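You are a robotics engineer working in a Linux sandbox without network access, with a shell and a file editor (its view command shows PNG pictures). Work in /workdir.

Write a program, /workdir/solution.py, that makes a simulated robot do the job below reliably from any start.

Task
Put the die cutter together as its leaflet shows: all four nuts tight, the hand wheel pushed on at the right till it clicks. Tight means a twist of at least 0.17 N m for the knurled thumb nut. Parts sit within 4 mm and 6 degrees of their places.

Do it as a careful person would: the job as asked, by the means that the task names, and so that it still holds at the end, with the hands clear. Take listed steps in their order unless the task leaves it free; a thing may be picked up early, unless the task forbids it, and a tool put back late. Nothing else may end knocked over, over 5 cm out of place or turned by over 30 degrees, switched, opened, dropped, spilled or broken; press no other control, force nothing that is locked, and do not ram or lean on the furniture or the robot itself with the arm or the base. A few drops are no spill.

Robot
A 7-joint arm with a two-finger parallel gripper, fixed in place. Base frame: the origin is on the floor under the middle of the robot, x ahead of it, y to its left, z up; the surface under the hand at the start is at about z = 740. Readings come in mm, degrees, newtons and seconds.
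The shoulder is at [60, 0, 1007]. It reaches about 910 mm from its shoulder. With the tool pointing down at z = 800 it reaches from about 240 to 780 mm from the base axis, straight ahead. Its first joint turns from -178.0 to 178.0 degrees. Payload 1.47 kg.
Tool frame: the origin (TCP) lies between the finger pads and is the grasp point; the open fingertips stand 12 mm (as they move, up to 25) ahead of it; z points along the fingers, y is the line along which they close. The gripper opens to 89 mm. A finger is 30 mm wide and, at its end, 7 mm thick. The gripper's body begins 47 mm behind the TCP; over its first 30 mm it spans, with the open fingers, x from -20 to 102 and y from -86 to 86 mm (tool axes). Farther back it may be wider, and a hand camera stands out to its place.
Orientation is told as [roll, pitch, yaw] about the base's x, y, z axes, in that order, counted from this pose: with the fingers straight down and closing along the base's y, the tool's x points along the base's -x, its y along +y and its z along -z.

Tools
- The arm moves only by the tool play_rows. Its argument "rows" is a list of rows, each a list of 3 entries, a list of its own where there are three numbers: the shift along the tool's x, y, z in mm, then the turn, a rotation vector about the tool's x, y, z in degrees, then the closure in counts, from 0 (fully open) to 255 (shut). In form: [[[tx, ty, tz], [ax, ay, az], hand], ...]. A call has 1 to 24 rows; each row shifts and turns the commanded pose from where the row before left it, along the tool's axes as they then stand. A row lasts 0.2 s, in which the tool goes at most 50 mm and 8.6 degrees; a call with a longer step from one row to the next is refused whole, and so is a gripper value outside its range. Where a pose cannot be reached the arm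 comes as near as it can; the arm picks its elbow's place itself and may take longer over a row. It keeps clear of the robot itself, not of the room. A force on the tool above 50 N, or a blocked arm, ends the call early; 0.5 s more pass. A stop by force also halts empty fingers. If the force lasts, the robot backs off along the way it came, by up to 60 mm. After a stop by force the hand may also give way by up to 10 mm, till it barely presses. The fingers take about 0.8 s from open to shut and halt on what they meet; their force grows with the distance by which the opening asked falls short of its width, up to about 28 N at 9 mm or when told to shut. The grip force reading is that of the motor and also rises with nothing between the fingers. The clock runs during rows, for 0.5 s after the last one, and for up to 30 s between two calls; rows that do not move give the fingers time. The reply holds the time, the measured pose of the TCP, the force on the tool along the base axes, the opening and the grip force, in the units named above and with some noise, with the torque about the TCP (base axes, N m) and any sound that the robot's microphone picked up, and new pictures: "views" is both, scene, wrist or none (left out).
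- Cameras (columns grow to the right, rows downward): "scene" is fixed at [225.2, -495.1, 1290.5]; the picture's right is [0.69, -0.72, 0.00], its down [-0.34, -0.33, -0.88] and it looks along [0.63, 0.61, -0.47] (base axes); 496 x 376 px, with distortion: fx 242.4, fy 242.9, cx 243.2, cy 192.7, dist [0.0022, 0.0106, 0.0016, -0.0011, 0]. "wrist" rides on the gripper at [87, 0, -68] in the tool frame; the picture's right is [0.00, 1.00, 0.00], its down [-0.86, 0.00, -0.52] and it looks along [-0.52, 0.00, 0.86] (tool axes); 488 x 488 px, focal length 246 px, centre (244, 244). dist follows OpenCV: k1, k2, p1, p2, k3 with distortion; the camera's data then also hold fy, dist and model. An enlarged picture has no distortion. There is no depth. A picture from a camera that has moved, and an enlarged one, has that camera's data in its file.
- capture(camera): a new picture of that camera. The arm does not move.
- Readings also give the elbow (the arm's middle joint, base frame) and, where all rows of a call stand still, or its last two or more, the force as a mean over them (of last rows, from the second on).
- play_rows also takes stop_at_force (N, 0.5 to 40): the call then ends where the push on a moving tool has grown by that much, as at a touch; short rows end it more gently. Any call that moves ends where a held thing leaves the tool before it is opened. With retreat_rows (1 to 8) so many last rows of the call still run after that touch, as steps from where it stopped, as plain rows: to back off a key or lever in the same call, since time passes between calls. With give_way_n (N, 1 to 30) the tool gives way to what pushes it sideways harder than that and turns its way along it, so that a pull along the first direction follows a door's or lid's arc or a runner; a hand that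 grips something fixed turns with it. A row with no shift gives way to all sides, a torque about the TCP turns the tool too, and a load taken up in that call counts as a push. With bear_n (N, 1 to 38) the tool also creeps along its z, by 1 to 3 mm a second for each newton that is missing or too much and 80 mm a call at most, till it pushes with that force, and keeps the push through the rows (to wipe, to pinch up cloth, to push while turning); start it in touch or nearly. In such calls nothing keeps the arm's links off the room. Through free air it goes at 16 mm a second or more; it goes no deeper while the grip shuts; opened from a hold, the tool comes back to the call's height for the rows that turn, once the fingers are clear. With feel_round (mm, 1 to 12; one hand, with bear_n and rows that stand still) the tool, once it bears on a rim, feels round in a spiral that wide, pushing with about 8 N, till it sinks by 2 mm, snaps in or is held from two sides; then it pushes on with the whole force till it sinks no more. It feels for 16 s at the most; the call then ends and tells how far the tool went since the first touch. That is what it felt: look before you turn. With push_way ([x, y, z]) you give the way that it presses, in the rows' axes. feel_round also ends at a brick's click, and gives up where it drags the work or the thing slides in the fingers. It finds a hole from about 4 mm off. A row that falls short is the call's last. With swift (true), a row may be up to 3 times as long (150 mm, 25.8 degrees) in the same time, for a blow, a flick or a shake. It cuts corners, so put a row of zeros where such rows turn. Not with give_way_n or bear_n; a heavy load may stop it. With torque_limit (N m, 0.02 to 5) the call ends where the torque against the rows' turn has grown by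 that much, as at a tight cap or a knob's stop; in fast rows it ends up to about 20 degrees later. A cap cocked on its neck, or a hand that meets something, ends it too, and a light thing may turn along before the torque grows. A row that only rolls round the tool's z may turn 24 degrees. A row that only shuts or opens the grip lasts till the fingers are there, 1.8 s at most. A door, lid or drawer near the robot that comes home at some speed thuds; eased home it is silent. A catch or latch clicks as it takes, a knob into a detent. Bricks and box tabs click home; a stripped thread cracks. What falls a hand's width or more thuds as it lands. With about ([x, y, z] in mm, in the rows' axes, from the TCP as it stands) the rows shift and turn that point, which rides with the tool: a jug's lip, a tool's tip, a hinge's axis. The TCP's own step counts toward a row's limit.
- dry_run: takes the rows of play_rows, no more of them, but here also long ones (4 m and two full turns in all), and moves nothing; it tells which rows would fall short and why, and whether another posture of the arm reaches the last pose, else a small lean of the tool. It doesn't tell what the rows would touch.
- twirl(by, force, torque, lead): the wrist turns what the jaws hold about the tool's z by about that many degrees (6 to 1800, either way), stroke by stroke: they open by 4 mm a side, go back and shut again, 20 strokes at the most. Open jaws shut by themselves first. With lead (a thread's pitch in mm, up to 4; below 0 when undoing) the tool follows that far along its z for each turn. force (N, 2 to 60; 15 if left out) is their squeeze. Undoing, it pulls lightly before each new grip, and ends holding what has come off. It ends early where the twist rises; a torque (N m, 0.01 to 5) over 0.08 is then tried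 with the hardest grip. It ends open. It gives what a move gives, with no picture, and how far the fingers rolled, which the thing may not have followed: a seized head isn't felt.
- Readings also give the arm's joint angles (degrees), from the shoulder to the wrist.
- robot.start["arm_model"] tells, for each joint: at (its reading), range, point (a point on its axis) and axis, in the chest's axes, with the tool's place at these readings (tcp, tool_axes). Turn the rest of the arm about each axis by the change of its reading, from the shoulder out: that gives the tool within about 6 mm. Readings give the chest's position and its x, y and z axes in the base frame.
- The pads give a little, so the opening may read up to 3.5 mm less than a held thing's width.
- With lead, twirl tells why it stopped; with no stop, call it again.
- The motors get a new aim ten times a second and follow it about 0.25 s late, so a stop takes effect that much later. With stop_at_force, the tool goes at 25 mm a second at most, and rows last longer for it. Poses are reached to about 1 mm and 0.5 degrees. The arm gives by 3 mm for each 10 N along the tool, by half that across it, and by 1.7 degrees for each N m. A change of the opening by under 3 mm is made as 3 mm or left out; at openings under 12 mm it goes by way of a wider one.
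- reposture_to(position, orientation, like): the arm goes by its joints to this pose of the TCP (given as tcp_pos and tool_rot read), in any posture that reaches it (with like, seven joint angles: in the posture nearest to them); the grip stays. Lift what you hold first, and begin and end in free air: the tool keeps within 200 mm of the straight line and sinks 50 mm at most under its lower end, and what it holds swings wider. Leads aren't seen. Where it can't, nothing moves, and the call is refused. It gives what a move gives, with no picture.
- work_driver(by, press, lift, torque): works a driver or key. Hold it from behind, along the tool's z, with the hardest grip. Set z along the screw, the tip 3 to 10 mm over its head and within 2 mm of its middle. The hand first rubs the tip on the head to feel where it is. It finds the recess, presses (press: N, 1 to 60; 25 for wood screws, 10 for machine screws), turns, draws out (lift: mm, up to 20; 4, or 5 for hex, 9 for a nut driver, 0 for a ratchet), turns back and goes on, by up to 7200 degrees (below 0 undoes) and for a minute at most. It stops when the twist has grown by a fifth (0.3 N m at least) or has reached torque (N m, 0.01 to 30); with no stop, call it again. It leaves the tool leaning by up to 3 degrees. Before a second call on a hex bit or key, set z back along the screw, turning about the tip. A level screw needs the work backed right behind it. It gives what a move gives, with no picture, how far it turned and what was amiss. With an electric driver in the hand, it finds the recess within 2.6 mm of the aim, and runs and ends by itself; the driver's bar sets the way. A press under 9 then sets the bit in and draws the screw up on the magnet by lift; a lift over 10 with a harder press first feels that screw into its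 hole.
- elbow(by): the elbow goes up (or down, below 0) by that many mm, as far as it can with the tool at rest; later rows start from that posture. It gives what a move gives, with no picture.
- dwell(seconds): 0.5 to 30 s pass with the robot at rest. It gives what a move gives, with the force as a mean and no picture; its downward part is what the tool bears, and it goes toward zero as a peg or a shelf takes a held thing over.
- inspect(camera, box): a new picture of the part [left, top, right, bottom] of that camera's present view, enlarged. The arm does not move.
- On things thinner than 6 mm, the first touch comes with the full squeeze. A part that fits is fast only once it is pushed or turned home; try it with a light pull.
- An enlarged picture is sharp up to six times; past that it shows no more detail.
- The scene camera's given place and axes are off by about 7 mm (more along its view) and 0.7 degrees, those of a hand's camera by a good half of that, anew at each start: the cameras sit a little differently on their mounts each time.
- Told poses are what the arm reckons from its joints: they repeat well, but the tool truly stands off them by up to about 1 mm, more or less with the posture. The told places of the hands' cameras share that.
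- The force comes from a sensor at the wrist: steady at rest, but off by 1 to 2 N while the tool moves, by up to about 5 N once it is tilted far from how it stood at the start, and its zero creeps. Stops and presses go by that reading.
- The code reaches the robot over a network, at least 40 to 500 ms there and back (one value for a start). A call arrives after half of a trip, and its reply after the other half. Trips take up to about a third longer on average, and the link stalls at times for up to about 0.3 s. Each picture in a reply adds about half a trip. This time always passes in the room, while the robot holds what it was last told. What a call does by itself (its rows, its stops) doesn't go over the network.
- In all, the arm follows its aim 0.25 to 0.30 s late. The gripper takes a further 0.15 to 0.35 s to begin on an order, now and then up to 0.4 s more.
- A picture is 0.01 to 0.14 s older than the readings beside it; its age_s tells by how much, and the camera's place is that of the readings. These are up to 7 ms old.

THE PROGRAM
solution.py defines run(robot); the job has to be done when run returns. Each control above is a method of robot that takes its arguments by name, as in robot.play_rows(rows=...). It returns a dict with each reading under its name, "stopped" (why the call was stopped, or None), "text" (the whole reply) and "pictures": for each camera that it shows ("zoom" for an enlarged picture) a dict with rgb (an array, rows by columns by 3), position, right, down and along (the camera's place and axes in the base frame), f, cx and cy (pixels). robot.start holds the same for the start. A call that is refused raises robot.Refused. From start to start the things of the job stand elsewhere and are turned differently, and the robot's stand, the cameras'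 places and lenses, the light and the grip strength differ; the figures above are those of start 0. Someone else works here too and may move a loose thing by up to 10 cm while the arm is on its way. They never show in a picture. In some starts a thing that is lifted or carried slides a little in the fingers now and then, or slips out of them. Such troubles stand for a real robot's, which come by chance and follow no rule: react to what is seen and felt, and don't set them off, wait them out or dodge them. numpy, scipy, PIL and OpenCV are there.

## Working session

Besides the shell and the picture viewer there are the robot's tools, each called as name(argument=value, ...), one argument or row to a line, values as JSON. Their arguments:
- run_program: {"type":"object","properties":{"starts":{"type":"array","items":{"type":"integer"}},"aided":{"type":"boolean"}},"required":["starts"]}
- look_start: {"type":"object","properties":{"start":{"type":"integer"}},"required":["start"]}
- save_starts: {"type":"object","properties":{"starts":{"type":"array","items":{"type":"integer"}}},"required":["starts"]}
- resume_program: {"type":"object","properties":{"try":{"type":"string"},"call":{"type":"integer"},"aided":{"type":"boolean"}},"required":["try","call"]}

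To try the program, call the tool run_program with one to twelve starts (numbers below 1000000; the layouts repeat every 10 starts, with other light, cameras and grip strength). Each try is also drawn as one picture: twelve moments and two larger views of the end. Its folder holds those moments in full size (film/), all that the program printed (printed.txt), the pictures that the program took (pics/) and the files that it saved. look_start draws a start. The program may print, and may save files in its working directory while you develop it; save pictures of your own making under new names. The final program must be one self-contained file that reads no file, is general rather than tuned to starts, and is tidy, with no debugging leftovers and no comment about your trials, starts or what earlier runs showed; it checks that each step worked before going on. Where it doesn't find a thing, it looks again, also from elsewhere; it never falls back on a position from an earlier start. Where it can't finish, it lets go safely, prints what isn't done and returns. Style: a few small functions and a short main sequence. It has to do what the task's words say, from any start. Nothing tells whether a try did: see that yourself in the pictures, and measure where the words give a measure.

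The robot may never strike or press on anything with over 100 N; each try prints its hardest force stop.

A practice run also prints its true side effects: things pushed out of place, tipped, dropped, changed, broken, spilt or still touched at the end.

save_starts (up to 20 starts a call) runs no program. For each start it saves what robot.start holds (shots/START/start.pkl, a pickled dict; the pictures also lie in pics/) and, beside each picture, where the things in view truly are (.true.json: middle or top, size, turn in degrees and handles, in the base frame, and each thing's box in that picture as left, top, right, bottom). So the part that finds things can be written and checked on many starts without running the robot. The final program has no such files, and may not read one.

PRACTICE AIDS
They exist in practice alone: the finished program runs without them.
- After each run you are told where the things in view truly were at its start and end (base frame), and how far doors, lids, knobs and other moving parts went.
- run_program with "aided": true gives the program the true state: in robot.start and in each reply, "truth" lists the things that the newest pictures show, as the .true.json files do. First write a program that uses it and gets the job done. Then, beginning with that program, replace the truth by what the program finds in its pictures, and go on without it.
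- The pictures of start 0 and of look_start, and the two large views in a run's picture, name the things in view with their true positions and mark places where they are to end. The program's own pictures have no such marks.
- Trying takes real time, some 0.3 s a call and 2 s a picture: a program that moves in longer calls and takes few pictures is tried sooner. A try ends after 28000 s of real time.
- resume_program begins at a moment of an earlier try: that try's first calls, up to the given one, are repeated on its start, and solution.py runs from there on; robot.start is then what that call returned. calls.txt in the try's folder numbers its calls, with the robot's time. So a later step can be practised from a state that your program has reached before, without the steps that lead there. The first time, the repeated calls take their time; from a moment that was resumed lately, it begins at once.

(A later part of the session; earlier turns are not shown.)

View /workdir/tmp/m.png

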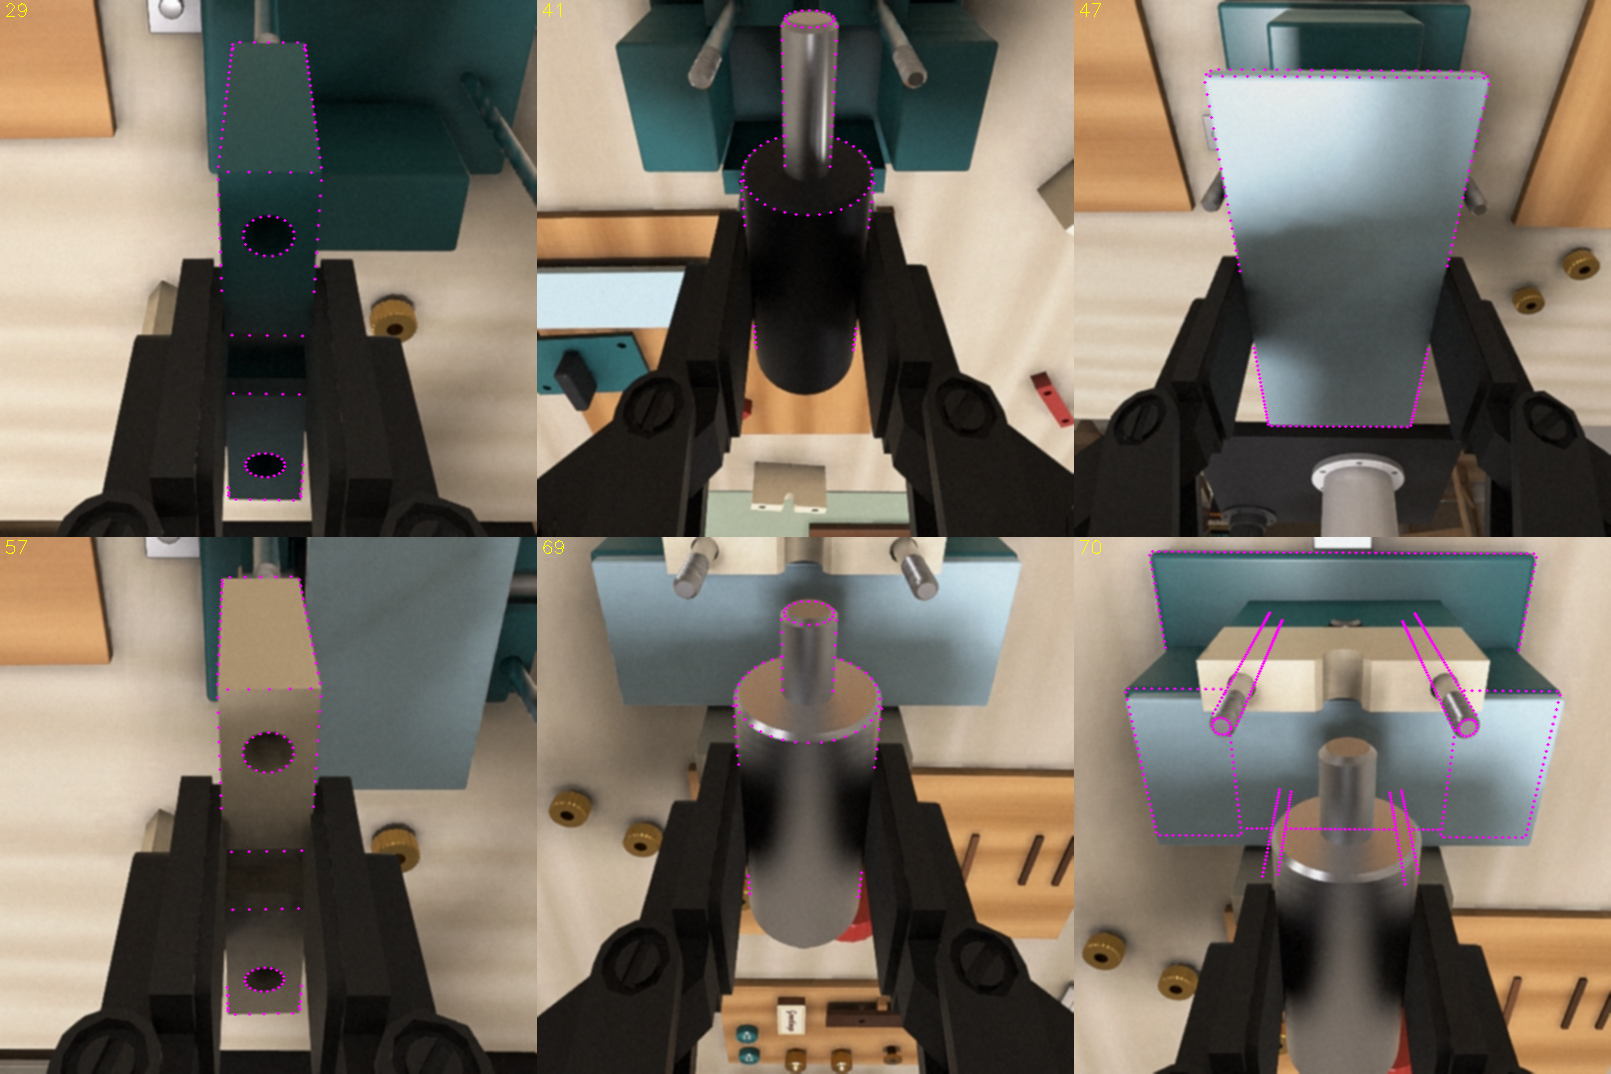

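```bash
cd /workdir && ls && ls runs && wc -l src/* dev/*.py && cat src/1_geometry.py src/2_models.py src/3_kinds.py
```

```text
dev
pics
runs
shots
solution.py
src
start0
tmp
002_start1
003_start0
004_start0
005_start0
006_start0
007_start0
008_start0
008_start1
008_start11
008_start17
008_start2
008_start3
008_start4
008_start5
008_start6
008_start7
008_start8
008_start9
009_start0
  163 src/1_geometry.py
   69 src/2_models.py
   65 src/3_kinds.py
  110 src/4_vision.py
  107 src/5_search.py
  128 src/6_arm.py
  125 src/7_bench.py
  103 src/8_plan.py
  165 src/9_job.py
    6 dev/build.py
   48 dev/cal0.py
   53 dev/cal1.py
   65 dev/cal2.py
   22 dev/common.py
   66 dev/debug.py
   21 dev/geo.py
   66 dev/lib0.py
   12 dev/logm.py
   15 dev/mont.py
   18 dev/ortho.py
   10 dev/ov.py
    7 dev/sub.py
   16 dev/t1.py
   29 dev/t2.py
   22 dev/t3.py
   16 dev/t4.py
   10 dev/t5.py
   21 dev/t6.py
   12 dev/t7.py
   80 dev/vis0.py
 1650 total
"""Puts the die cutter together as its leaflet shows.

Parts are found by matching wire models to the wrist camera's pictures. Poses are
4x4 matrices in the robot's base frame; lengths are in mm and angles in degrees.
"""
from functools import lru_cache
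from itertools import product

import cv2
import numpy as np
from numpy.linalg import inv, norm
from scipy import ndimage
from scipy.spatial import KDTree
from scipy.spatial.transform import Rotation

TABLE = 740.0
BOARD = 748.0
UP = np.array([0.0, 0.0, 1.0])
SIGNS = (1, -1)


class Trouble(Exception):
    """A step did not work."""


# ------------------------------------------------------------------ geometry

def frame(position=(0, 0, 0), axes=np.eye(3)):
    pose = np.eye(4)
    pose[:3, :3], pose[:3, 3] = axes, position
    return pose


def shift(x=0, y=0, z=0):
    return frame((x, y, z))


def turn(axes, degrees):
    return frame(axes=Rotation.from_euler(axes, degrees, degrees=True).as_matrix())


def nudge(change):
    """The pose for a shift and a rotation vector."""
    return frame(change[:3], Rotation.from_rotvec(change[3:], degrees=True).as_matrix())


def difference(a, b):
    """The shift and the rotation vector that lead from pose a to pose b, in a's axes."""
    step = inv(a) @ b
    return np.r_[step[:3, 3], Rotation.from_matrix(step[:3, :3]).as_rotvec(degrees=True)]


def apply(pose, points):
    return points @ pose[:3, :3].T + pose[:3, 3]


def unit(vectors):
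    return vectors / np.maximum(norm(vectors, axis=-1, keepdims=True), 1e-9)


def angle(a, b):
    return np.degrees(np.arccos(np.clip(unit(a) @ unit(b), -1, 1)))


def swing(a, b):
    """The shortest rotation that takes direction a to direction b, as a vector."""
    return unit(np.cross(a, b)) * angle(a, b)


def spaced(low, high, step):
    return np.linspace(low, high, int(np.ceil((high - low) / step)) + 1)


def grid(*ticks):
    return np.stack(np.meshgrid(*ticks, indexing="ij"), -1).astype(float)


def line(a, b):
    """Rows of (point, direction) along a straight edge."""
    a, b = np.array(a, float), np.array(b, float)
    count = max(1, int(norm(b - a) / 2.5))
    share = (np.arange(count)[:, None] + 0.5) / count
    return np.hstack([a + (b - a) * share, np.tile(unit(b - a), (count, 1))])


def ring(centre, radius, axis=2):
    """Rows of (point, direction) along a round edge."""
    t = np.linspace(0, 2 * np.pi, 12 + int(2 * radius), endpoint=False)[:, None]
    u, v = np.eye(3)[(axis + 1) % 3], np.eye(3)[(axis + 2) % 3]
    return np.hstack([centre + radius * (np.cos(t) * u + np.sin(t) * v), np.cos(t) * v - np.sin(t) * u])


def box(x, y, z):
    """Lowest and highest corner, from a range or a half width along each axis."""
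    return np.array([sorted(r) if np.ndim(r) else (-r, r) for r in (x, y, z)], float).T


def box_edges(corners):
    points = np.array(list(product(*corners.T)))
    return np.vstack([line(points[i], points[i + k]) for i in range(8) for k in (1, 2, 4) if not i & k])


class Shape:
    """A body made of boxes and of rods (centre, radius, axis, length), with its sharp edges."""

    def __init__(self, boxes=(), rods=(), edges=()):
        self.boxes = boxes
        self.rods = [(np.array(centre, float), *rest) for centre, *rest in rods]
        self.edges = np.vstack([np.zeros((0, 6)), *edges])

    @lru_cache
    def skin(self, step=4.0):
        """Points all over the surface."""
        points = []
        for low, high in self.boxes:
            cells = grid(*[spaced(a, b, step) for a, b in zip(low, high)]).reshape(-1, 3)
            points.append(cells[((cells == low) | (cells == high)).any(1)])
        for centre, radius, axis, length in self.rods:
            along = np.eye(3)[axis]
            points += [ring(centre + s * along, radius, axis)[:, :3] for s in spaced(-length / 2, length / 2, step)]
            points += [ring(centre + s * along * length / 2, r, axis)[:, :3]
                       for s in SIGNS for r in np.arange(radius - step, 0, -step)]
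        return np.vstack(points)

    def distance(self, points):
        """How far each point lies outside the body (below 0: inside)."""
        columns = np.ascontiguousarray(points.T)
        excess = [np.abs(columns - (low + high)[:, None] / 2) - (high - low)[:, None] / 2 for low, high in self.boxes]
        for centre, radius, axis, length in self.rods:
            local = columns - centre[:, None]
            excess.append(np.array([np.hypot(*np.delete(local, axis, 0)) - radius, np.abs(local[axis]) - length / 2]))
        return np.min([norm(np.maximum(e, 0), axis=0) + np.minimum(e.max(0), 0) for e in excess], 0)

    def hides(self, points, eye, grow):
        """Which points the body, grown by that much, hides from the eye."""
        ray = eye - points + 1e-9
        hidden = np.zeros(len(points), bool)
        for low, high in self.boxes:
            a, b = (low - grow - points) / ray, (high + grow - points) / ray
            hidden |= np.maximum(np.minimum(a, b).max(1), 0) < np.minimum(np.maximum(a, b).min(1), 1)
        for centre, radius, axis, length in self.rods:
            start, way = np.delete(points - centre, axis, 1), np.delete(ray, axis, 1)
            square, dot = (way * way).sum(1), (start * way).sum(1)
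            root = np.sqrt(np.maximum(dot * dot - square * ((start * start).sum(1) - (radius + grow) ** 2), 0))
            a, b = [(centre[axis] + s * (length / 2 + grow) - points[:, axis]) / ray[:, axis] for s in SIGNS]
            enter = np.maximum((-dot - root) / square, np.minimum(a, b))
            leave = np.minimum((-dot + root) / square, np.maximum(a, b))
            hidden |= np.maximum(enter, 0) < np.minimum(leave, 1)
        return hidden

    def outline(self, eye):
        """The edges and contours that show from the eye, as rows of (point, direction)."""
        rows = [self.edges]
        for centre, radius, axis, length in self.rods:
            along = np.eye(3)[axis]
            out = (eye - centre) * (1 - along)
            cos = radius / max(norm(out), radius)
            for s in SIGNS:
                side = centre + radius * (cos * unit(out) + s * np.sqrt(1 - cos * cos) * np.cross(along, unit(out)))
                rows.append(line(side - along * length / 2, side + along * length / 2))
        rows = np.vstack(rows)
        return rows[~self.hides(rows[:, :3], eye, -0.2)]


# ------------------------------------------------------------------ the hand and the parts

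def fingertip(width):
    """How far the fingertips stand ahead of the TCP at this opening."""
    return np.sqrt(55 ** 2 - (width / 2 - 9) ** 2) - 30


@lru_cache
def hand_shape(width):
    h, tip = width / 2, fingertip(width)
    fingers = [box(x, (s * inner, s * outer), (tip - back, tip - front)) for s in SIGNS
               for x, inner, outer, front, back in ((15, h, h + 7, 0, 44), (10, h, h + 14, 5, 44),
                                                    (10, h, h + 18, 25, 44), (18, h, h + 26, 44, 56))]
    body = [box(20, 61 + h * 0.57, (-90, tip - 56)), box(26, 54, (-62, -47)), box(38, 54, (-250, -62)),
            box((38, 110), 15, (-105, -74)), box((75, 110), 15, (-105, -60)), box((-60, -35), 30, (-115, -75))]
    return Shape(fingers + body)


def base_shape():
    slabs = [box(74.5, 64.6, (0, 10.8))] + [box((s * 38.5, s * 71.3), 29.4, (0, 66.2)) for s in SIGNS]
    rims = [edges[edges[:, 2] == slab[1, 2]] for slab, edges in zip(slabs, map(box_edges, slabs))]
    studs = [((x, y, 66), 2.85, 2, 110) for x, y in STUDS] + [((x, y, STUD_TOP - 1), 2.0, 2, 2) for x, y in STUDS]
    return Shape(slabs, studs, rims + [ring((x, y, STUD_TOP), 2.0) for x, y in STUDS])


def bar_shape(height, notch=0.0):
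    """A cap or, with a notch for a shaft, a bearing block."""
    top = height / 2
    rim = box_edges(box(38, 7, top))
    holes = [ring((x, 0, z), 3.65) for x in (27, -27) for z in (top, -top)]
    if not notch:
        return Shape([box(38, 7, top)], edges=[rim, *holes])
    arcs = np.vstack([ring((0, y, top - notch + 5.2), 5.2, 1) for y in (7, -7)])
    lips = [line((x, 7, top), (x, -7, top)) for x in (7, -7)]
    boxes = [box(38, 7, (-top, top - notch))] + [box((s * 6, s * 38), 7, top) for s in SIGNS]
    return Shape(boxes, edges=[rim[(np.abs(rim[:, 0]) > 7) | (rim[:, 2] < top)], *holes, *lips,
                               arcs[arcs[:, 2] < top - notch + 6]])


def roller_shape(right, left):
    ends = [ring((0, y, 0), r, 1) for y, r in ((31.8, 13.5), (-31.8, 13.5), (left, 4.2), (-right, 4.2))]
    return Shape(rods=[((0, 0, 0), 14, 1, 63.6), ((0, (left - right) / 2, 0), 4.7, 1, left + right)], edges=ends)


def plate_shape():
    return Shape([box(70, 29, 3)], edges=[box_edges(box(70, 29, 3))])


def bridge_shape():
    deck, handle = box(38, 52, (-13.5, -8.5)), box(25, 6, (-8.5, 13.5))
    holes = [ring((x, y, z), 3.65) for x, y in STUDS for z in (-13.5, -8.5)]
    return Shape([deck, handle], edges=[box_edges(deck), box_edges(handle), *holes])


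def nut_shape():
    rims = [ring((0, 0, z), r) for z, r in ((7, 4.3), (7, 10.6), (-2, 11), (-7, 7), (-7, 4.3))]
    return Shape(rods=[((0, 0, 2.5), 11, 2, 9), ((0, 0, -4), 7, 2, 6)], edges=rims)


def wheel_shape():
    rims = [ring((0, y, 0), r, 1) for y, r in ((7.7, 26.5), (7.7, 5.4), (-7.7, 26.5), (-7.7, 22.3))]
    return Shape(rods=[((0, 0, 0), 27, 1, 15.4)], edges=rims)


STUDS = list(product((27, -27), (41, -41)))
STUD_TOP = 123.2
BASE = base_shape()

# Ranges of redness, blueness and lightness against the table top (see tints).
TEAL = (-2.0, -0.11), (-2.0, 0.05), (-3.0, 0.25)
RED = (0.35, 2.0), (0.1, 3.0), (-3.0, 0.1)
BRASS = (-0.13, 0.45), (-1.0, -0.12), (-2.0, 0.5)
BLACK = (-0.14, 0.14), (-0.15, 0.2), (-4.0, -1.0)
PALE = (-0.14, 0.14), (-0.15, 0.17), (-1.15, 0.5)
BLUE = (-0.3, -0.06), (-0.2, 0.05), (-0.8, 0.5)
WOOD = (0.13, 0.33), (-0.1, 0.1), (-1.5, 0.3)
PAINTS = [TEAL, RED, BRASS, BLACK, PALE, BLUE, WOOD]

UPRIGHT, ON_SIDE, UPSIDE_DOWN = turn("x", 0), turn("x", 90), turn("x", 180)
HALF_TURN = [turn("z", 0), turn("z", 180)]


class Kind:
    """What is known of a part: its looks, how it can lie, and where fingers can take it.

    A pinch is (middle, turn about z of the closing line from y, width). The first pinch is the
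    one to fit the part with. Twins are the turns that leave the part looking the same.
    """

    def __init__(self, name, shape, paint, rests, twins, pinches, axis=None, leans=(0,)):
        self.name, self.shape, self.paint, self.rests = name, shape, paint, rests
        self.pinches, self.axis, self.leans = pinches, axis, leans
        spins = [0] if axis is None else range(0, 360, 15)
        self.twins = [twin @ turn("xyz"[axis or 0], spin) for twin in twins for spin in spins]

    def tilt(self, pose):
        """How far the part is from standing the right way up."""
        return min(angle((pose @ twin)[:3, 2], UP) for twin in self.twins)

    def period(self, rest):
        """The least turn about the vertical after which the part, lying so, looks the same."""
        return next(yaw for yaw in (15, 180, 360)
                    if any(np.allclose(turn("z", yaw) @ rest, rest @ twin) for twin in self.twins))

    def lying(self, rest, level):
        """The pose that a rest gives on a surface at that level."""
        return shift(z=level - apply(rest, self.shape.skin())[:, 2].min()) @ rest


def block(name, height, notch, paint):
    return Kind(name, bar_shape(height, notch), paint, [UPRIGHT, ON_SIDE, UPSIDE_DOWN], HALF_TURN,
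                [((0, 0, height / 2 - 5), 0, 14), ((0, 0, height / 2 - 10), 90, 76), ((0, 0, 0), 90, 76)])


FLIPS = HALF_TURN + [turn("x", 180), turn("y", 180)]
TALL = block("tall block", 46, 10.5, TEAL)
SHORT = block("short block", 37, 13.5, PALE)
CAP = Kind("cap", bar_shape(12), RED, [UPRIGHT, ON_SIDE], FLIPS, [((0, 0, 1.5), 0, 14), ((0, 0, 0), 90, 76)])
DRIVE = Kind("drive roller", roller_shape(64.3, 48.6), BLACK, [UPRIGHT], [UPRIGHT], [((0, 0, 0), 90, 28)], axis=1)
STEEL = Kind("steel roller", roller_shape(49, 49), PALE, [UPRIGHT], HALF_TURN, [((0, 0, 0), 90, 28)], axis=1)
PLATE = Kind("cutting plate", plate_shape(), BLUE, [UPRIGHT], FLIPS, [((x, 0, 0), 0, 58) for x in (0, 35)], leans=(0, 4, -4, 8, -8))
BRIDGE = Kind("bridge", bridge_shape(), TEAL, [UPRIGHT], HALF_TURN, [((0, 0, 4), 0, 12), ((0, 0, 4), 90, 50)])
NUT = Kind("nut", nut_shape(), BRASS, [UPRIGHT, turn("x", 35), ON_SIDE, UPSIDE_DOWN], [UPRIGHT],
           [((0, 0, 2.5), 0, 22)], axis=2)
WHEEL = Kind("hand wheel", wheel_shape(), RED, [UPRIGHT, ON_SIDE, turn("x", -90)], [UPRIGHT],
             [((0, -7, 0), 90, 54)], axis=1, leans=(20, -20))

# The leaflet's steps: each part with its place on the base.
STEPS = ([(TALL, shift(0, y, 35)) for y in (41, -41)] + [(DRIVE, shift(z=52.5)), (PLATE, shift(z=69.3))]
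         + [(SHORT, shift(0, y, 76.5)) for y in (41, -41)] + [(STEEL, shift(z=86.5))]
         + [(CAP, shift(0, y, 101)) for y in (41, -41)] + [(BRIDGE, shift(z=120.5))]
         + [(NUT, shift(x, y, 119)) for x, y in STUDS] + [(WHEEL, shift(0, -57, 52.5))])
```

```bash
cd /workdir && cat src/4_vision.py src/5_search.py src/6_arm.py
```

```text
# ------------------------------------------------------------------ seeing

CAMERA = frame((86.7, 0, -67.55)) @ turn("y", -31.16) @ turn("z", 90)


class View:
    """A picture of the wrist camera, with the hand that stands in it."""

    def __init__(self, picture, width, mount):
        axes = Rotation.from_matrix(np.column_stack([picture[k] for k in ("right", "down", "along")]))
        self.told = frame(picture["position"], axes.as_matrix())
        self.camera = self.told @ mount
        self.focal, self.centre = picture["f"], np.array([picture["cx"], picture["cy"]]) - 0.5
        self.image = cv2.GaussianBlur(picture["rgb"].astype(np.float32), (0, 0), 0.8)
        self.fingers = Shape(hand_shape(round(width)).boxes[:8]), self.told @ inv(CAMERA)

    @property
    def eye(self):
        return self.camera[:3, 3]

    def project(self, points):
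        local = (points - self.eye) @ self.camera[:3, :3]
        return self.centre + self.focal * local[..., :2] / np.maximum(local[..., 2:], 1)

    def colours(self, points):
        """The colours at a two-dimensional array of points."""
        return cv2.remap(self.image, self.project(points).astype(np.float32), None, cv2.INTER_LINEAR,
                         borderMode=cv2.BORDER_REPLICATE)

    def shows(self, points, others=()):
        """Which points are in the picture and behind neither the hand nor the other things."""
        pixels = self.project(points)
        shown = ((pixels > 3) & (pixels < np.array(self.image.shape[1::-1]) - 4)).all(1)
        shown &= pixels[:, 1] < self.centre[1] + 0.76 * self.focal
        for shape, pose in self.fingers, *others:
            back = inv(pose)
            shown[shown] = ~shape.hides(apply(back, points[shown]), apply(back, self.eye), 0.7)
        return shown


def find_edges(view, shape, pose, reach, others):
    """For points of a shape's outline: their normals, the offset to the edge seen, its clearness."""
    rows = shape.outline(apply(inv(pose), view.eye))
    points, ways = apply(pose, rows[:, :3]), rows[:, 3:] @ pose[:3, :3].T
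    normals = np.cross(ways, unit(points - view.eye))
    keep = view.shows(points, others) & (norm(normals, axis=1) > 0.2)
    points, ways, normals = points[keep], ways[keep], unit(normals[keep])
    if not len(points):
        return points, normals, np.zeros(0), np.zeros(0)
    step = 0.7 * norm(points.mean(0) - view.eye) / view.focal
    offsets = np.arange(-int(reach / step) - 3, int(reach / step) + 4) * step
    across = points[:, None] + normals[:, None] * offsets[:, None]
    profile = np.mean([view.colours(across + ways[:, None] * k * step) for k in (-3, -1.5, 0, 1.5, 3)], 0)
    slope = norm(profile[:, 2:] - profile[:, :-2], axis=2) / (profile[:, 1:-1].mean(2) + 40)
    before, middle, after = slope[:, :-2], slope[:, 1:-1], slope[:, 2:]
    merit = ((middle >= before) & (middle > after)) * np.sqrt(middle) * np.exp(-(offsets[2:-2] / reach) ** 2)
    best = np.arange(len(points)), merit.argmax(1)
    a, b, c = before[best], middle[best], after[best]
    offset = offsets[2:-2][best[1]] + step * np.clip((a - c) / np.minimum(2 * (a - 2 * b + c), -1e-9), -0.5, 0.5)
    return points, normals, offset, np.clip((b - 0.02) / 0.05, 0, 1) * (merit[best] > 0)


def pull(pose, points, normals):
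    """How far the points move along their normals for a small nudge of the pose."""
    return np.hstack([normals @ pose[:3, :3], np.radians(np.cross(points - pose[:3, 3], normals)) @ pose[:3, :3]])


def fit(views, shape, guess, spread, reaches=(4, 3, 2, 1.5, 1, 1), others=()):
    """The pose whose outline lies best on the edges seen; spread tells how far off the guess may be."""
    pose, firmness = guess, 1 / np.square(spread)
    for reach in reaches:
        points, normals, offset, clearness = map(np.concatenate, zip(*[
            find_edges(view, shape, pose, reach, others) for view in views]))
        slopes = pull(pose, points, normals)
        weighted = slopes.T * clearness / (1 + (2.5 * offset / reach) ** 2)
        pose = pose @ nudge(np.linalg.solve(weighted @ slopes + np.diag(firmness),
                                            weighted @ offset + firmness * difference(pose, guess)))
    return pose


def support(views, shape, pose, others=()):
    """The share of the outline that lies on an edge; edges of a rare direction count for more."""
    hits, total = 0, 3
    for view in views:
        _, normals, offset, clearness = find_edges(view, shape, pose, 1.5, others)
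        slack = 0.4 + 0.5 * norm(pose[:3, 3] - view.eye) / view.focal
        bins = np.round(np.arctan2(*(normals @ view.camera[:3, :2]).T) / np.pi * 8).astype(int) % 8
        weights = np.bincount(bins)[bins] ** -0.4
        hits, total = hits + weights @ (clearness * (np.abs(offset) < slack)), total + weights.sum()
    return hits / total


def calibrate(views, base):
    """The base's pose and the camera's true place on its mount, from views of the base."""
    mount = np.eye(4)
    firmness = np.diag([0, 0, 1e6, 1e6, 1e6, 0, 0.05, 0.05, 0.05, 1, 1, 1])
    for reach in (12, 12, 10, 10, 8, 8, 6, 5, 4, 3, 3, 2, 2, 1.5, 1.5, 1, 1):
        normal, push = firmness.copy(), np.zeros(12)
        for view in views:
            points, normals, offset, clearness = find_edges(view, BASE, base, reach, ())
            slopes = np.hstack([pull(base, points, normals), -pull(view.camera, points, normals)])
            weighted = slopes.T * clearness / (1 + (2.5 * offset / reach) ** 2)
            normal, push = normal + weighted @ slopes, push + weighted @ offset
        change = np.linalg.solve(normal, push)
        base, mount = base @ nudge(change[:6]), mount @ nudge(change[6:])
        for view in views:
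            view.camera = view.told @ mount
    return base, mount


def tints(colours, table):
    """Redness, blueness and lightness of colours, measured against the colour of the table."""
    red, green, blue = np.moveaxis(np.log((colours + 8) / (table + 8)), -1, 0)
    return red - green, blue - green + 1.3 * (red - green), green


def painted(tint, paint):
    return np.all([(low < value) & (value < high) for value, (low, high) in zip(tint, paint)], 0)


def edge_layers(image):
    """For eight directions, how clearly a sharp edge runs that way near each pixel."""
    light = np.log(image + 30)
    fine, coarse = cv2.GaussianBlur(light, (0, 0), 0.6), cv2.GaussianBlur(light, (0, 0), 2.5)
    dx, dy = np.gradient(fine - 0.9 * coarse, axis=(0, 1))
    wave = np.sum((dx + 1j * dy) ** 2, 2)
    clear = np.clip((np.sqrt(np.abs(wave)) - 0.012) / 0.03, 0, 1)
    layers = [clear * np.maximum(-np.cos(np.angle(wave) - k * np.pi / 4), 0) ** 2 for k in range(8)]
    layers = cv2.blur(np.dstack(layers).astype(np.float32), (4, 4))
    return 1.5 * layers - 0.8 * layers.mean(2, keepdims=True)


class Relief:
    """Edges and paints of several views, laid over each other level by level on a 2 mm grid."""

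    def __init__(self, views, low, high, table, others):
        self.cells = grid(*[np.arange(a - 80, b + 80, 2) for a, b in zip(low, high)])
        self.sheets, self.levels = [], {}
        for view in views:
            radius = 1.3 * (view.eye[2] - TABLE)
            first = np.maximum(self.cells[0, 0], view.eye[:2] - radius)
            last = np.minimum(self.cells[-1, -1], view.eye[:2] + radius)
            if (last - first).min() < 20:
                continue
            points = grid(*map(np.arange, first, last), [760])[:, :, 0]
            image, points = view.colours(points), points[::2, ::2]
            shown = view.shows(points.reshape(-1, 3), others).reshape(points.shape[:2])
            shown = ndimage.binary_erosion(shown & (norm(points[..., :2] - view.eye[:2], axis=2) < radius))
            tint = tints(image[::2, ::2], table)
            layers = np.dstack([edge_layers(image)[::2, ::2], *[painted(tint, p) for p in PAINTS], shown])
            self.sheets.append((view.eye, first, (layers * shown[..., None]).astype(np.float32)))

    def level(self, z):
        """The layers of all views, averaged on the plane at height z."""
        z = 4 * round(z / 4)
        if z not in self.levels:
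            total = np.zeros((*self.cells.shape[:2], 9 + len(PAINTS)), np.float32)
            for eye, first, layers in self.sheets:
                where = (eye[:2] + (self.cells - eye[:2]) * (eye[2] - 760) / (eye[2] - z) - first) / 2
                total += cv2.remap(layers, where[..., ::-1].astype(np.float32), None, cv2.INTER_LINEAR)
            self.levels[z] = np.moveaxis(total / (total[..., -1:] + 0.3), 2, 0).copy()
        return self.levels[z]

    def mean(self, points, layers, weights):
        """The mean of those layers at those points, for every shift of the points over the grid."""
        rows, columns = np.array(self.cells.shape[:2]) - 80
        starts = np.round(points[:, :2] / 2).astype(int).clip(-40, 40) + 40
        total = np.zeros((rows, columns), np.float32)
        for (i, j), z, layer, weight in zip(starts, points[:, 2], layers, weights / np.sum(weights)):
            cv2.scaleAdd(self.level(z)[layer, i:i + rows, j:j + columns], weight, total, total)
        return total

    def match(self, kind, pose):
        """How well a part in that pose fits, for every shift over the grid."""
        rows = kind.shape.outline(apply(inv(pose), 1e5 * UP))
        ways = rows[:, 3:] @ pose[:3, :3].T
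        flat = np.flatnonzero(np.abs(ways[:, 2]) < 0.8)
        flat = flat[::1 + len(flat) // 90]
        bins = np.round(np.arctan2(ways[flat, 1], ways[flat, 0]) / np.pi * 8).astype(int) % 8
        edges = self.mean(apply(pose, rows[flat, :3]), bins, np.bincount(bins)[bins] ** -0.4)
        inside = apply(pose, body_points(kind)[:15])
        return edges * np.sqrt(self.mean(inside, [8 + PAINTS.index(kind.paint)] * 15, np.ones(15)))

    def guesses(self, kind, levels):
        """Likely poses for a kind of part, the likeliest first."""
        found = []
        for rest, level in product(kind.rests, levels):
            poses = [turn("z", yaw) @ kind.lying(rest, level) for yaw in np.arange(0, kind.period(rest), 9)]
            scores = np.array([self.match(kind, pose) for pose in poses])
            best = scores.max(0)
            for i, j in np.argwhere((best == ndimage.maximum_filter(best, 7)) & (best > 0.08)):
                pose = shift(*self.cells[i + 40, j + 40]) @ poses[scores[:, i, j].argmax()]
                found.append((best[i, j] * plausibility(kind, pose), pose))
        return [pose for _, pose in sorted(found, key=lambda entry: -entry[0])]


def plausibility(kind, pose):
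    """Parts mostly stand the right way up."""
    return 1.0 if kind.tilt(pose) < 20 else 0.93


@lru_cache
def body_points(kind):
    """Some points just inside the part."""
    skin = kind.shape.skin()
    points = grid(*map(spaced, skin.min(0) + 2, skin.max(0) - 2, [3] * 3)).reshape(-1, 3)
    return np.random.default_rng(0).permutation(points[kind.shape.distance(points) < -1.5])[:60]


def likeness(views, kind, pose, table, others):
    """From 0 to 1: how well edges and paint bear out that the part lies there."""
    points = apply(pose, body_points(kind))
    paint = np.concatenate([painted(tints(view.colours(points[None])[0], table), kind.paint)[view.shows(points, others)]
                            for view in views])
    return support(views, kind.shape, pose, others) * min(1, 2 * paint.sum() / (len(paint) + 1))


# ------------------------------------------------------------------ moving

SHOULDER = np.array([60.0, 0.0, 1007.0])
DOWN = turn("y", 180)
CRUISE = 905.0


def azimuth(position):
    return np.degrees(np.arctan2(position[1] - SHOULDER[1], position[0] - SHOULDER[0]))


def tool_pose(position, yaw, lean=(0, 0, 0)):
    """The tool pointing down, turned by yaw and then leant by a rotation vector."""
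    return nudge(np.r_[position, lean]) @ turn("z", yaw) @ DOWN


def tool_numbers(pose):
    """Position, yaw and lean of a tool pose, with a yaw that the last joint reaches without a jump."""
    lean = swing(-UP, pose[:3, 2])
    level = nudge(np.r_[0, 0, 0, -lean]) @ pose @ DOWN
    bearing = azimuth(pose[:3, 3])
    return np.r_[pose[:3, 3], (np.degrees(np.arctan2(level[1, 0], level[0, 0])) - bearing) % 360 + bearing, lean]


def overreach(pose):
    """By how much the wrist would have to stand too far from the shoulder."""
    way = SHOULDER - apply(pose, -247 * UP)
    along = way @ pose[:3, 2]
    return np.hypot(along, norm(way - along * pose[:3, 2]) - 76) - 636


def within_reach(pose):
    """The pose, drawn in toward the robot as far as needed."""
    while overreach(pose) > 0:
        pose = shift(*2 * unit(SHOULDER[:2] - pose[:2, 3])) @ pose
    return pose


def reachable(pose):
    numbers = tool_numbers(pose)
    return (abs(numbers[3] - azimuth(numbers) - 180) < 160 - 0.7 * norm(numbers[4:]) and norm(numbers[4:]) < 62
            and overreach(pose) < 0 and overreach(shift(z=50) @ pose) < 0
            and norm(apply(pose, -247 * UP)[:2] - SHOULDER[:2]) > 220)


class Arm:
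    """The robot, told in tool poses, with the camera that it carries."""

    def __init__(self, robot):
        self.robot, self.now = robot, robot.start
        self.closure, self.offset, self.mount = 0, np.zeros(3), np.eye(4)

    @property
    def pose(self):
        return frame(self.now["tcp_pos"] - self.offset) @ turn("xyz", self.now["tool_rot"]) @ DOWN

    @property
    def width(self):
        return self.now["width"]

    def play(self, steps, **options):
        """Runs steps of (shift, turn); tells why they were stopped, if they were."""
        rows = [[list(map(float, step[:3])), list(map(float, step[3:])), self.closure] for step in steps]
        for first in range(0, len(rows), 24):
            self.now = self.robot.play_rows(rows=rows[first:first + 24], views="none", **options)
            if self.now["stopped"]:
                break
        return self.now["stopped"]

    def rest(self, rows=2):
        self.play(np.zeros((rows, 6)))

    def open_to(self, width):
        self.closure = int(np.clip(np.interp(width, (0, 8, 19, 40, 68, 88.8), (255, 230, 200, 140, 60, 0)), 0, 255))
        self.rest(1)

    def glide(self, goal, stride=40, **options):
        """Goes straight to a pose, so many mm a row; tells why it was stopped, if it was."""
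        start, end = tool_numbers(self.pose), tool_numbers(goal)
        count = int(max(norm((end - start)[:3]) / stride, norm((end - start)[3:]) / 7.5)) + 1
        path = [self.pose] + [within_reach(tool_pose(n[:3], n[3], n[4:])) for n in np.linspace(start, end, count + 1)[1:]]
        return self.play([difference(a, b) for a, b in zip(path, path[1:])], **options)

    def move(self, goal, stride=40):
        """Goes to a pose through free air."""
        stopped = self.glide(goal, stride)
        if stopped:
            raise Trouble(f"a move was stopped: {stopped}")
        if norm(self.pose[:3, 3] - within_reach(goal)[:3, 3]) > 15:
            raise Trouble("the arm did not get where it was sent")

    def settle(self, goal, tolerance=0.35):
        """Goes exactly to a pose that is near."""
        for _ in range(4):
            self.rest()
            error = difference(self.pose, goal)
            if norm(error[:3]) < tolerance and norm(error[3:]) < tolerance:
                return
            self.move(goal, 10)

    def travel(self, goal, height=CRUISE):
        """Goes to a pose by way of that height, over everything on the table."""
        for pose in self.pose, goal:
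            if pose[2, 3] < height - 5:
                self.move(shift(z=height - pose[2, 3]) @ pose)
        self.move(goal)

    def reposture(self, position, yaw):
        """Goes to a pose with the elbow up and the wrist untwisted."""
        like = [azimuth(position), 0, 0, 110, 0, 70, 180 - yaw + azimuth(position)]
        self.now = self.robot.reposture_to(position=list(map(float, position)), orientation=[0, 0, float(yaw)],
                                           like=list(map(float, like)))

    def look(self, centre=None, size=0):
        """A view of all that is before the camera, or an enlarged one of so many mm round a point."""
        self.rest(1)
        if centre is None:
            picture = self.robot.capture(camera="wrist")["pictures"]["wrist"]
        else:
            local = apply(inv(self.pose @ CAMERA @ self.mount), centre)
            half = np.clip(123 * size / local[2], 41, 244)
            middle = np.clip(244 + 246 * local[:2] / local[2], half, 488 - half)
            picture = self.robot.inspect(camera="wrist", box=np.r_[middle - half, middle + half].tolist())["pictures"]["zoom"]
        view = View(picture, self.width, self.mount)
        self.offset = self.now["tcp_pos"] - (view.told @ inv(CAMERA))[:3, 3]
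        return view
```

```bash
cd /workdir && cat src/7_bench.py src/8_plan.py
```

```text
# ------------------------------------------------------------------ what is on the table

SURE = 0.45


class Thing:
    def __init__(self, kind, pose, score=1.0):
        self.kind, self.pose, self.score = kind, pose, score

    @property
    def place(self):
        return self.pose[:3, 3]

    def overlaps(self, other):
        points = apply(inv(other.pose) @ self.pose, body_points(self.kind))
        return np.mean(other.kind.shape.distance(points) < 0) > 0.05 or norm(self.place - other.place) < 12


class Bench:
    """The cutter's base, the parts on it, the parts still loose, and the boards they lie on."""

    def __init__(self, arm):
        self.arm, self.loose, self.fitted = arm, [], []
        views = sweep(arm)
        self.table = table_colour(views)
        self.base = find_base(arm, views, self.table)
        self.take_stock(views)

    def machine(self):
        return [(BASE, self.base)] + [(thing.kind.shape, thing.pose) for thing in self.fitted]

    def take_stock(self, views):
        """Finds the boards and every part that is still to be fitted."""
        low, high = np.array([270, self.base[1, 3] - 400]), np.array([880, self.base[1, 3] + 540])
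        relief = Relief(views, low, high, self.table, self.machine())
        wood = ndimage.binary_opening(relief.level(BOARD)[8 + PAINTS.index(WOOD)] > 0.4, iterations=3)
        wood = ndimage.binary_closing(wood, np.ones((31, 31)))
        self.boards = np.insert(relief.cells[::2, ::2][wood[::2, ::2]], 2, BOARD, axis=1)
        needed = [kind for kind, _ in STEPS[len(self.fitted):]]
        found = [thing for kind in dict.fromkeys(needed)
                 for thing in self.find(kind, relief, views, 10 + 8 * needed.count(kind))]
        self.loose = []
        for thing in sorted(found, key=lambda thing: -thing.score):
            if thing.kind in needed and thing.score > 0.35 and not any(map(thing.overlaps, self.loose)):
                self.loose.append(thing)
                needed.remove(thing.kind)

    def find(self, kind, relief, views, tries):
        """Things that may be a part of that kind, each with its score."""
        things = []
        for guess in relief.guesses(kind, (TABLE, BOARD, BOARD + 8) if kind is PLATE else (TABLE, BOARD))[:tries]:
            near = [view for view in views if view.shows(guess[None, :3, 3], self.machine())[0]]
            near = sorted(near, key=lambda view: norm(view.eye - guess[:3, 3]) / view.focal)[:4]
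            if near:
                things.append(self.refine(kind, guess, near, (5, 4, 3, 2, 2, 1.5, 1.5)))
        return things

    def refine(self, kind, guess, views, reaches):
        pose = fit(views, kind.shape, guess, [3, 3, 3, 5, 5, 5], reaches, self.machine())
        lowest = apply(pose, kind.shape.skin())[:, 2].min()
        resting = TABLE - 4 < lowest < BOARD + 12
        score = likeness(views, kind, pose, self.table, self.machine()) * plausibility(kind, pose)
        return Thing(kind, pose, score * (1 if resting and len(views) > 1 else 0.6))

    def search(self, kind, views, centre, radius):
        """The best match for a part near a place, leaving out the parts known to be elsewhere."""
        relief = Relief(views, centre[:2] - radius, centre[:2] + radius, self.table, self.machine())
        things = [thing for thing in self.find(kind, relief, views, 10)
                  if not any(map(thing.overlaps, self.loose + self.fitted))]
        return max(things, key=lambda thing: thing.score, default=Thing(kind, frame(centre), 0))

    def cloud(self, centre, radius=190):
        """Points on everything near a place that the hand has to keep off."""
        things = self.machine() + [(thing.kind.shape, thing.pose) for thing in self.loose]
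        leaflet = grid(np.arange(0, 330, 8), np.arange(-260, 260, 8)).reshape(-1, 2) @ [[0.55, 0, 0.83], [0, 1, 0]]
        points = np.vstack([self.boards, apply(self.base @ shift(x=225), leaflet)]
                           + [apply(pose, shape.skin()) for shape, pose in things])
        return points[norm(points[:, :2] - centre[:2], axis=1) < radius]


def sweep(arm):
    """Views of the whole table."""
    views = []
    for radius, bearings, side in ((350, range(-46, 65, 22), 90), (520, range(58, -43, -20), 270),
                                   (665, range(-34, 60, 13), 90)):
        for bearing in bearings:
            place = SHOULDER + apply(turn("z", bearing), np.array([radius, 0, -57]))
            arm.travel(tool_pose(place, bearing + side))
            views.append(arm.look())
    return views


def table_colour(views):
    points = grid(np.arange(300, 440, 6), np.arange(-200, 400, 6), [TABLE]).reshape(-1, 3)
    return np.median(np.vstack([view.colours(points[None])[0][view.shows(points)] for view in views]), 0)


def find_base(arm, views, table):
    """Finds the cutter's base as the largest teal patch, and sets the camera right by it."""
    relief = Relief(views, (350, -300), (750, 400), table, ())
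    teal = ndimage.gaussian_filter(relief.level(TABLE + 24)[8 + PAINTS.index(TEAL)], 20)[40:-40, 40:-40]
    spot = relief.cells[40:-40, 40:-40][np.unravel_index(teal.argmax(), teal.shape)]
    middle, close = np.r_[spot, TABLE + 60], []
    for yaw, lean, distance in ((90, 0, 230), (90, 25, 290), (180, -20, 230), (180, 0, 290), (270, 25, 260), (270, 0, 210)):
        tool = tool_pose((0, 0, 0), yaw) @ turn("y", -lean)
        arm.travel(shift(*middle - apply(tool @ CAMERA @ turn("x", 10), distance * UP)) @ tool)
        close.append(arm.look(middle, 230))
    guesses = [shift(*spot + step, TABLE) @ turn("z", yaw) for step in grid([-12, 0, 12], [-12, 0, 12]).reshape(-1, 2)
               for yaw in (-12, 0, 12)]
    guesses = [fit(close[::2], BASE, guess, [9, 9, 0.01, 0.01, 0.01, 9], (12, 10, 8)) for guess in guesses]
    guess = min(guesses, key=lambda pose: misfit(close, pose))
    base, arm.mount = calibrate(close + [view for view in views if norm(view.eye - middle) < 330], guess)
    for view in views:
        view.camera = view.told @ arm.mount
    if support(close, BASE, base) < SURE:
        raise Trouble("the cutter's base was not found")
    return base


def misfit(views, base):
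    """How far the edges seen lie from the base's outline, on average."""
    found = [find_edges(view, BASE, base, 12, ())[2:] for view in views]
    return np.mean(np.concatenate([np.where(clear > 0.5, np.abs(offset), 12) for offset, clear in found]))


# ------------------------------------------------------------------ choosing how to take a part

class Grip:
    """A pose of the tool in a part's frame, and how deep the part then sits between the pads."""

    def __init__(self, kind, pinch, flip, lean, beyond, gap):
        middle, yaw, self.width = pinch
        self.opening = min(self.width + 2 * gap, 88)
        self.pose = (frame(middle) @ turn("z", yaw + flip) @ turn("y", lean) @ DOWN
                     @ shift(z=beyond - fingertip(self.width)))
        points = apply(inv(self.pose), kind.shape.skin(2.0))
        x, _, z = points[np.abs(np.abs(points[:, 1]) - self.width / 2) < 0.3].T
        self.bite = np.minimum(15 - np.abs(x), fingertip(self.width) - z).max(initial=0)
        self.fits = self.bite > 4 and hand_shape(self.opening).distance(points[::3]).min() > 2
        self.cost = -3 * min(self.bite, 10) - 3 * gap


@lru_cache
def grips(kind, for_fitting):
    pinches, leans = (kind.pinches[:1], kind.leans) if for_fitting else (kind.pinches, range(-180, 180, 15))
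    depths = (5, 3, 1.2) if for_fitting else (8, 4, 1, -2, -5, -8)
    every = [Grip(kind, *choice) for choice in product(pinches, (0, 180), leans, depths, (6.5, 3.5))]
    return [grip for grip in every if grip.fits]


def clearance(tool, widths, cloud):
    """The least gap between the hand, at those openings, and the table or the cloud."""
    x, y, z = apply(inv(tool), cloud).T
    points = np.column_stack([x, y, z])[(np.abs(y) < 95) & (z < 30) & (np.abs(x) < np.where(z < -42, 120, 25))]
    shapes = [hand_shape(round(width)) for width in widths]
    return min(min(shape.distance(points).min(initial=5), apply(tool, shape.skin(999))[:, 2].min() - TABLE)
               for shape in shapes)


def lean_of(tool):
    return angle(tool[:3, 2], -UP)


def twist(tool):
    """How far the last joint is turned from the middle of its range."""
    return abs(tool_numbers(tool)[3] - azimuth(tool[:3, 3]) - 180)


def is_handy(tool):
    """Whether the tool points more or less down, with the fingers side by side."""
    return lean_of(tool) < 62 and abs(tool[2, 1]) < 0.3


def awkwardness(tool):
    return lean_of(tool) + 2 * abs(90 - angle(tool[:3, 1], UP)) + twist(tool) / 30


def pickups(thing, for_fitting):
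    """Reachable ways to take a thing, as (cost, grip, pose of the part that the grip refers to)."""
    for twin, grip in product(thing.kind.twins, grips(thing.kind, for_fitting)):
        tool = thing.pose @ twin @ grip.pose
        if is_handy(tool) and reachable(tool):
            yield awkwardness(tool) + grip.cost, grip, thing.pose @ twin


def has_room(part, grip, cloud, margin=1.5):
    return clearance(part @ grip.pose, (grip.width, grip.opening), cloud) > margin


def shortfall(tool, width, cloud):
    """How far above that pose the tool has to let go to keep off the cutter; None if that is too far."""
    return next((rise for rise in np.arange(0, 8.5, 0.5)
                 if clearance(shift(z=rise) @ tool, (width, width + 6), cloud) > 1.2), None)


def plan_fitting(bench, thing, seat):
    """A grip that takes the thing from where it lies straight to its seat, if there is one."""
    around, machine = bench.cloud(thing.place), bench.cloud(seat[:3, 3])
    options = [(cost + 2 * awkwardness(seat @ grip.pose), grip, part) for cost, grip, part in pickups(thing, True)
               if reachable(seat @ grip.pose)]
    for _, grip, part in sorted(options, key=lambda option: option[0]):
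        if has_room(part, grip, around) and shortfall(seat @ grip.pose, grip.width, machine) is not None:
            return grip, part, None


def free_spot(bench):
    """The roomiest place on the table within easy reach."""
    spots = grid(np.arange(360, 500, 10), np.arange(-200, 400, 10), [TABLE]).reshape(-1, 3)
    spots = spots[norm(spots[:, :2] - SHOULDER[:2], axis=1) < 480]
    return spots[KDTree(bench.cloud(spots.mean(0), 600)[:, :2]).query(spots[:, :2])[0].argmax()]


def plan_transfer(bench, thing):
    """A grip and a place to put the thing down, as nearly upright as one move can get it."""
    kind, spot = thing.kind, free_spot(bench)
    around, there = bench.cloud(thing.place), bench.cloud(spot)
    picks = sorted(pickups(thing, False), key=lambda option: option[0])
    for rest in sorted([turn("x", roll) for roll in (0, 90, -90, 180)], key=kind.tilt):
        goals = [shift(*spot[:2]) @ turn("z", yaw) @ kind.lying(rest, TABLE) for yaw in range(0, 360, 30)]
        options = [(cost + lean_of(rest @ grip.pose), grip, part) for cost, grip, part in picks
                   if is_handy(rest @ grip.pose)]
        for _, grip, part in sorted(options, key=lambda option: option[0]):
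            if has_room(part, grip, around):
                for goal in sorted(goals, key=lambda goal: twist(goal @ grip.pose))[:4]:
                    if reachable(goal @ grip.pose) and has_room(shift(z=2) @ goal, grip, there):
                        return grip, part, goal
```

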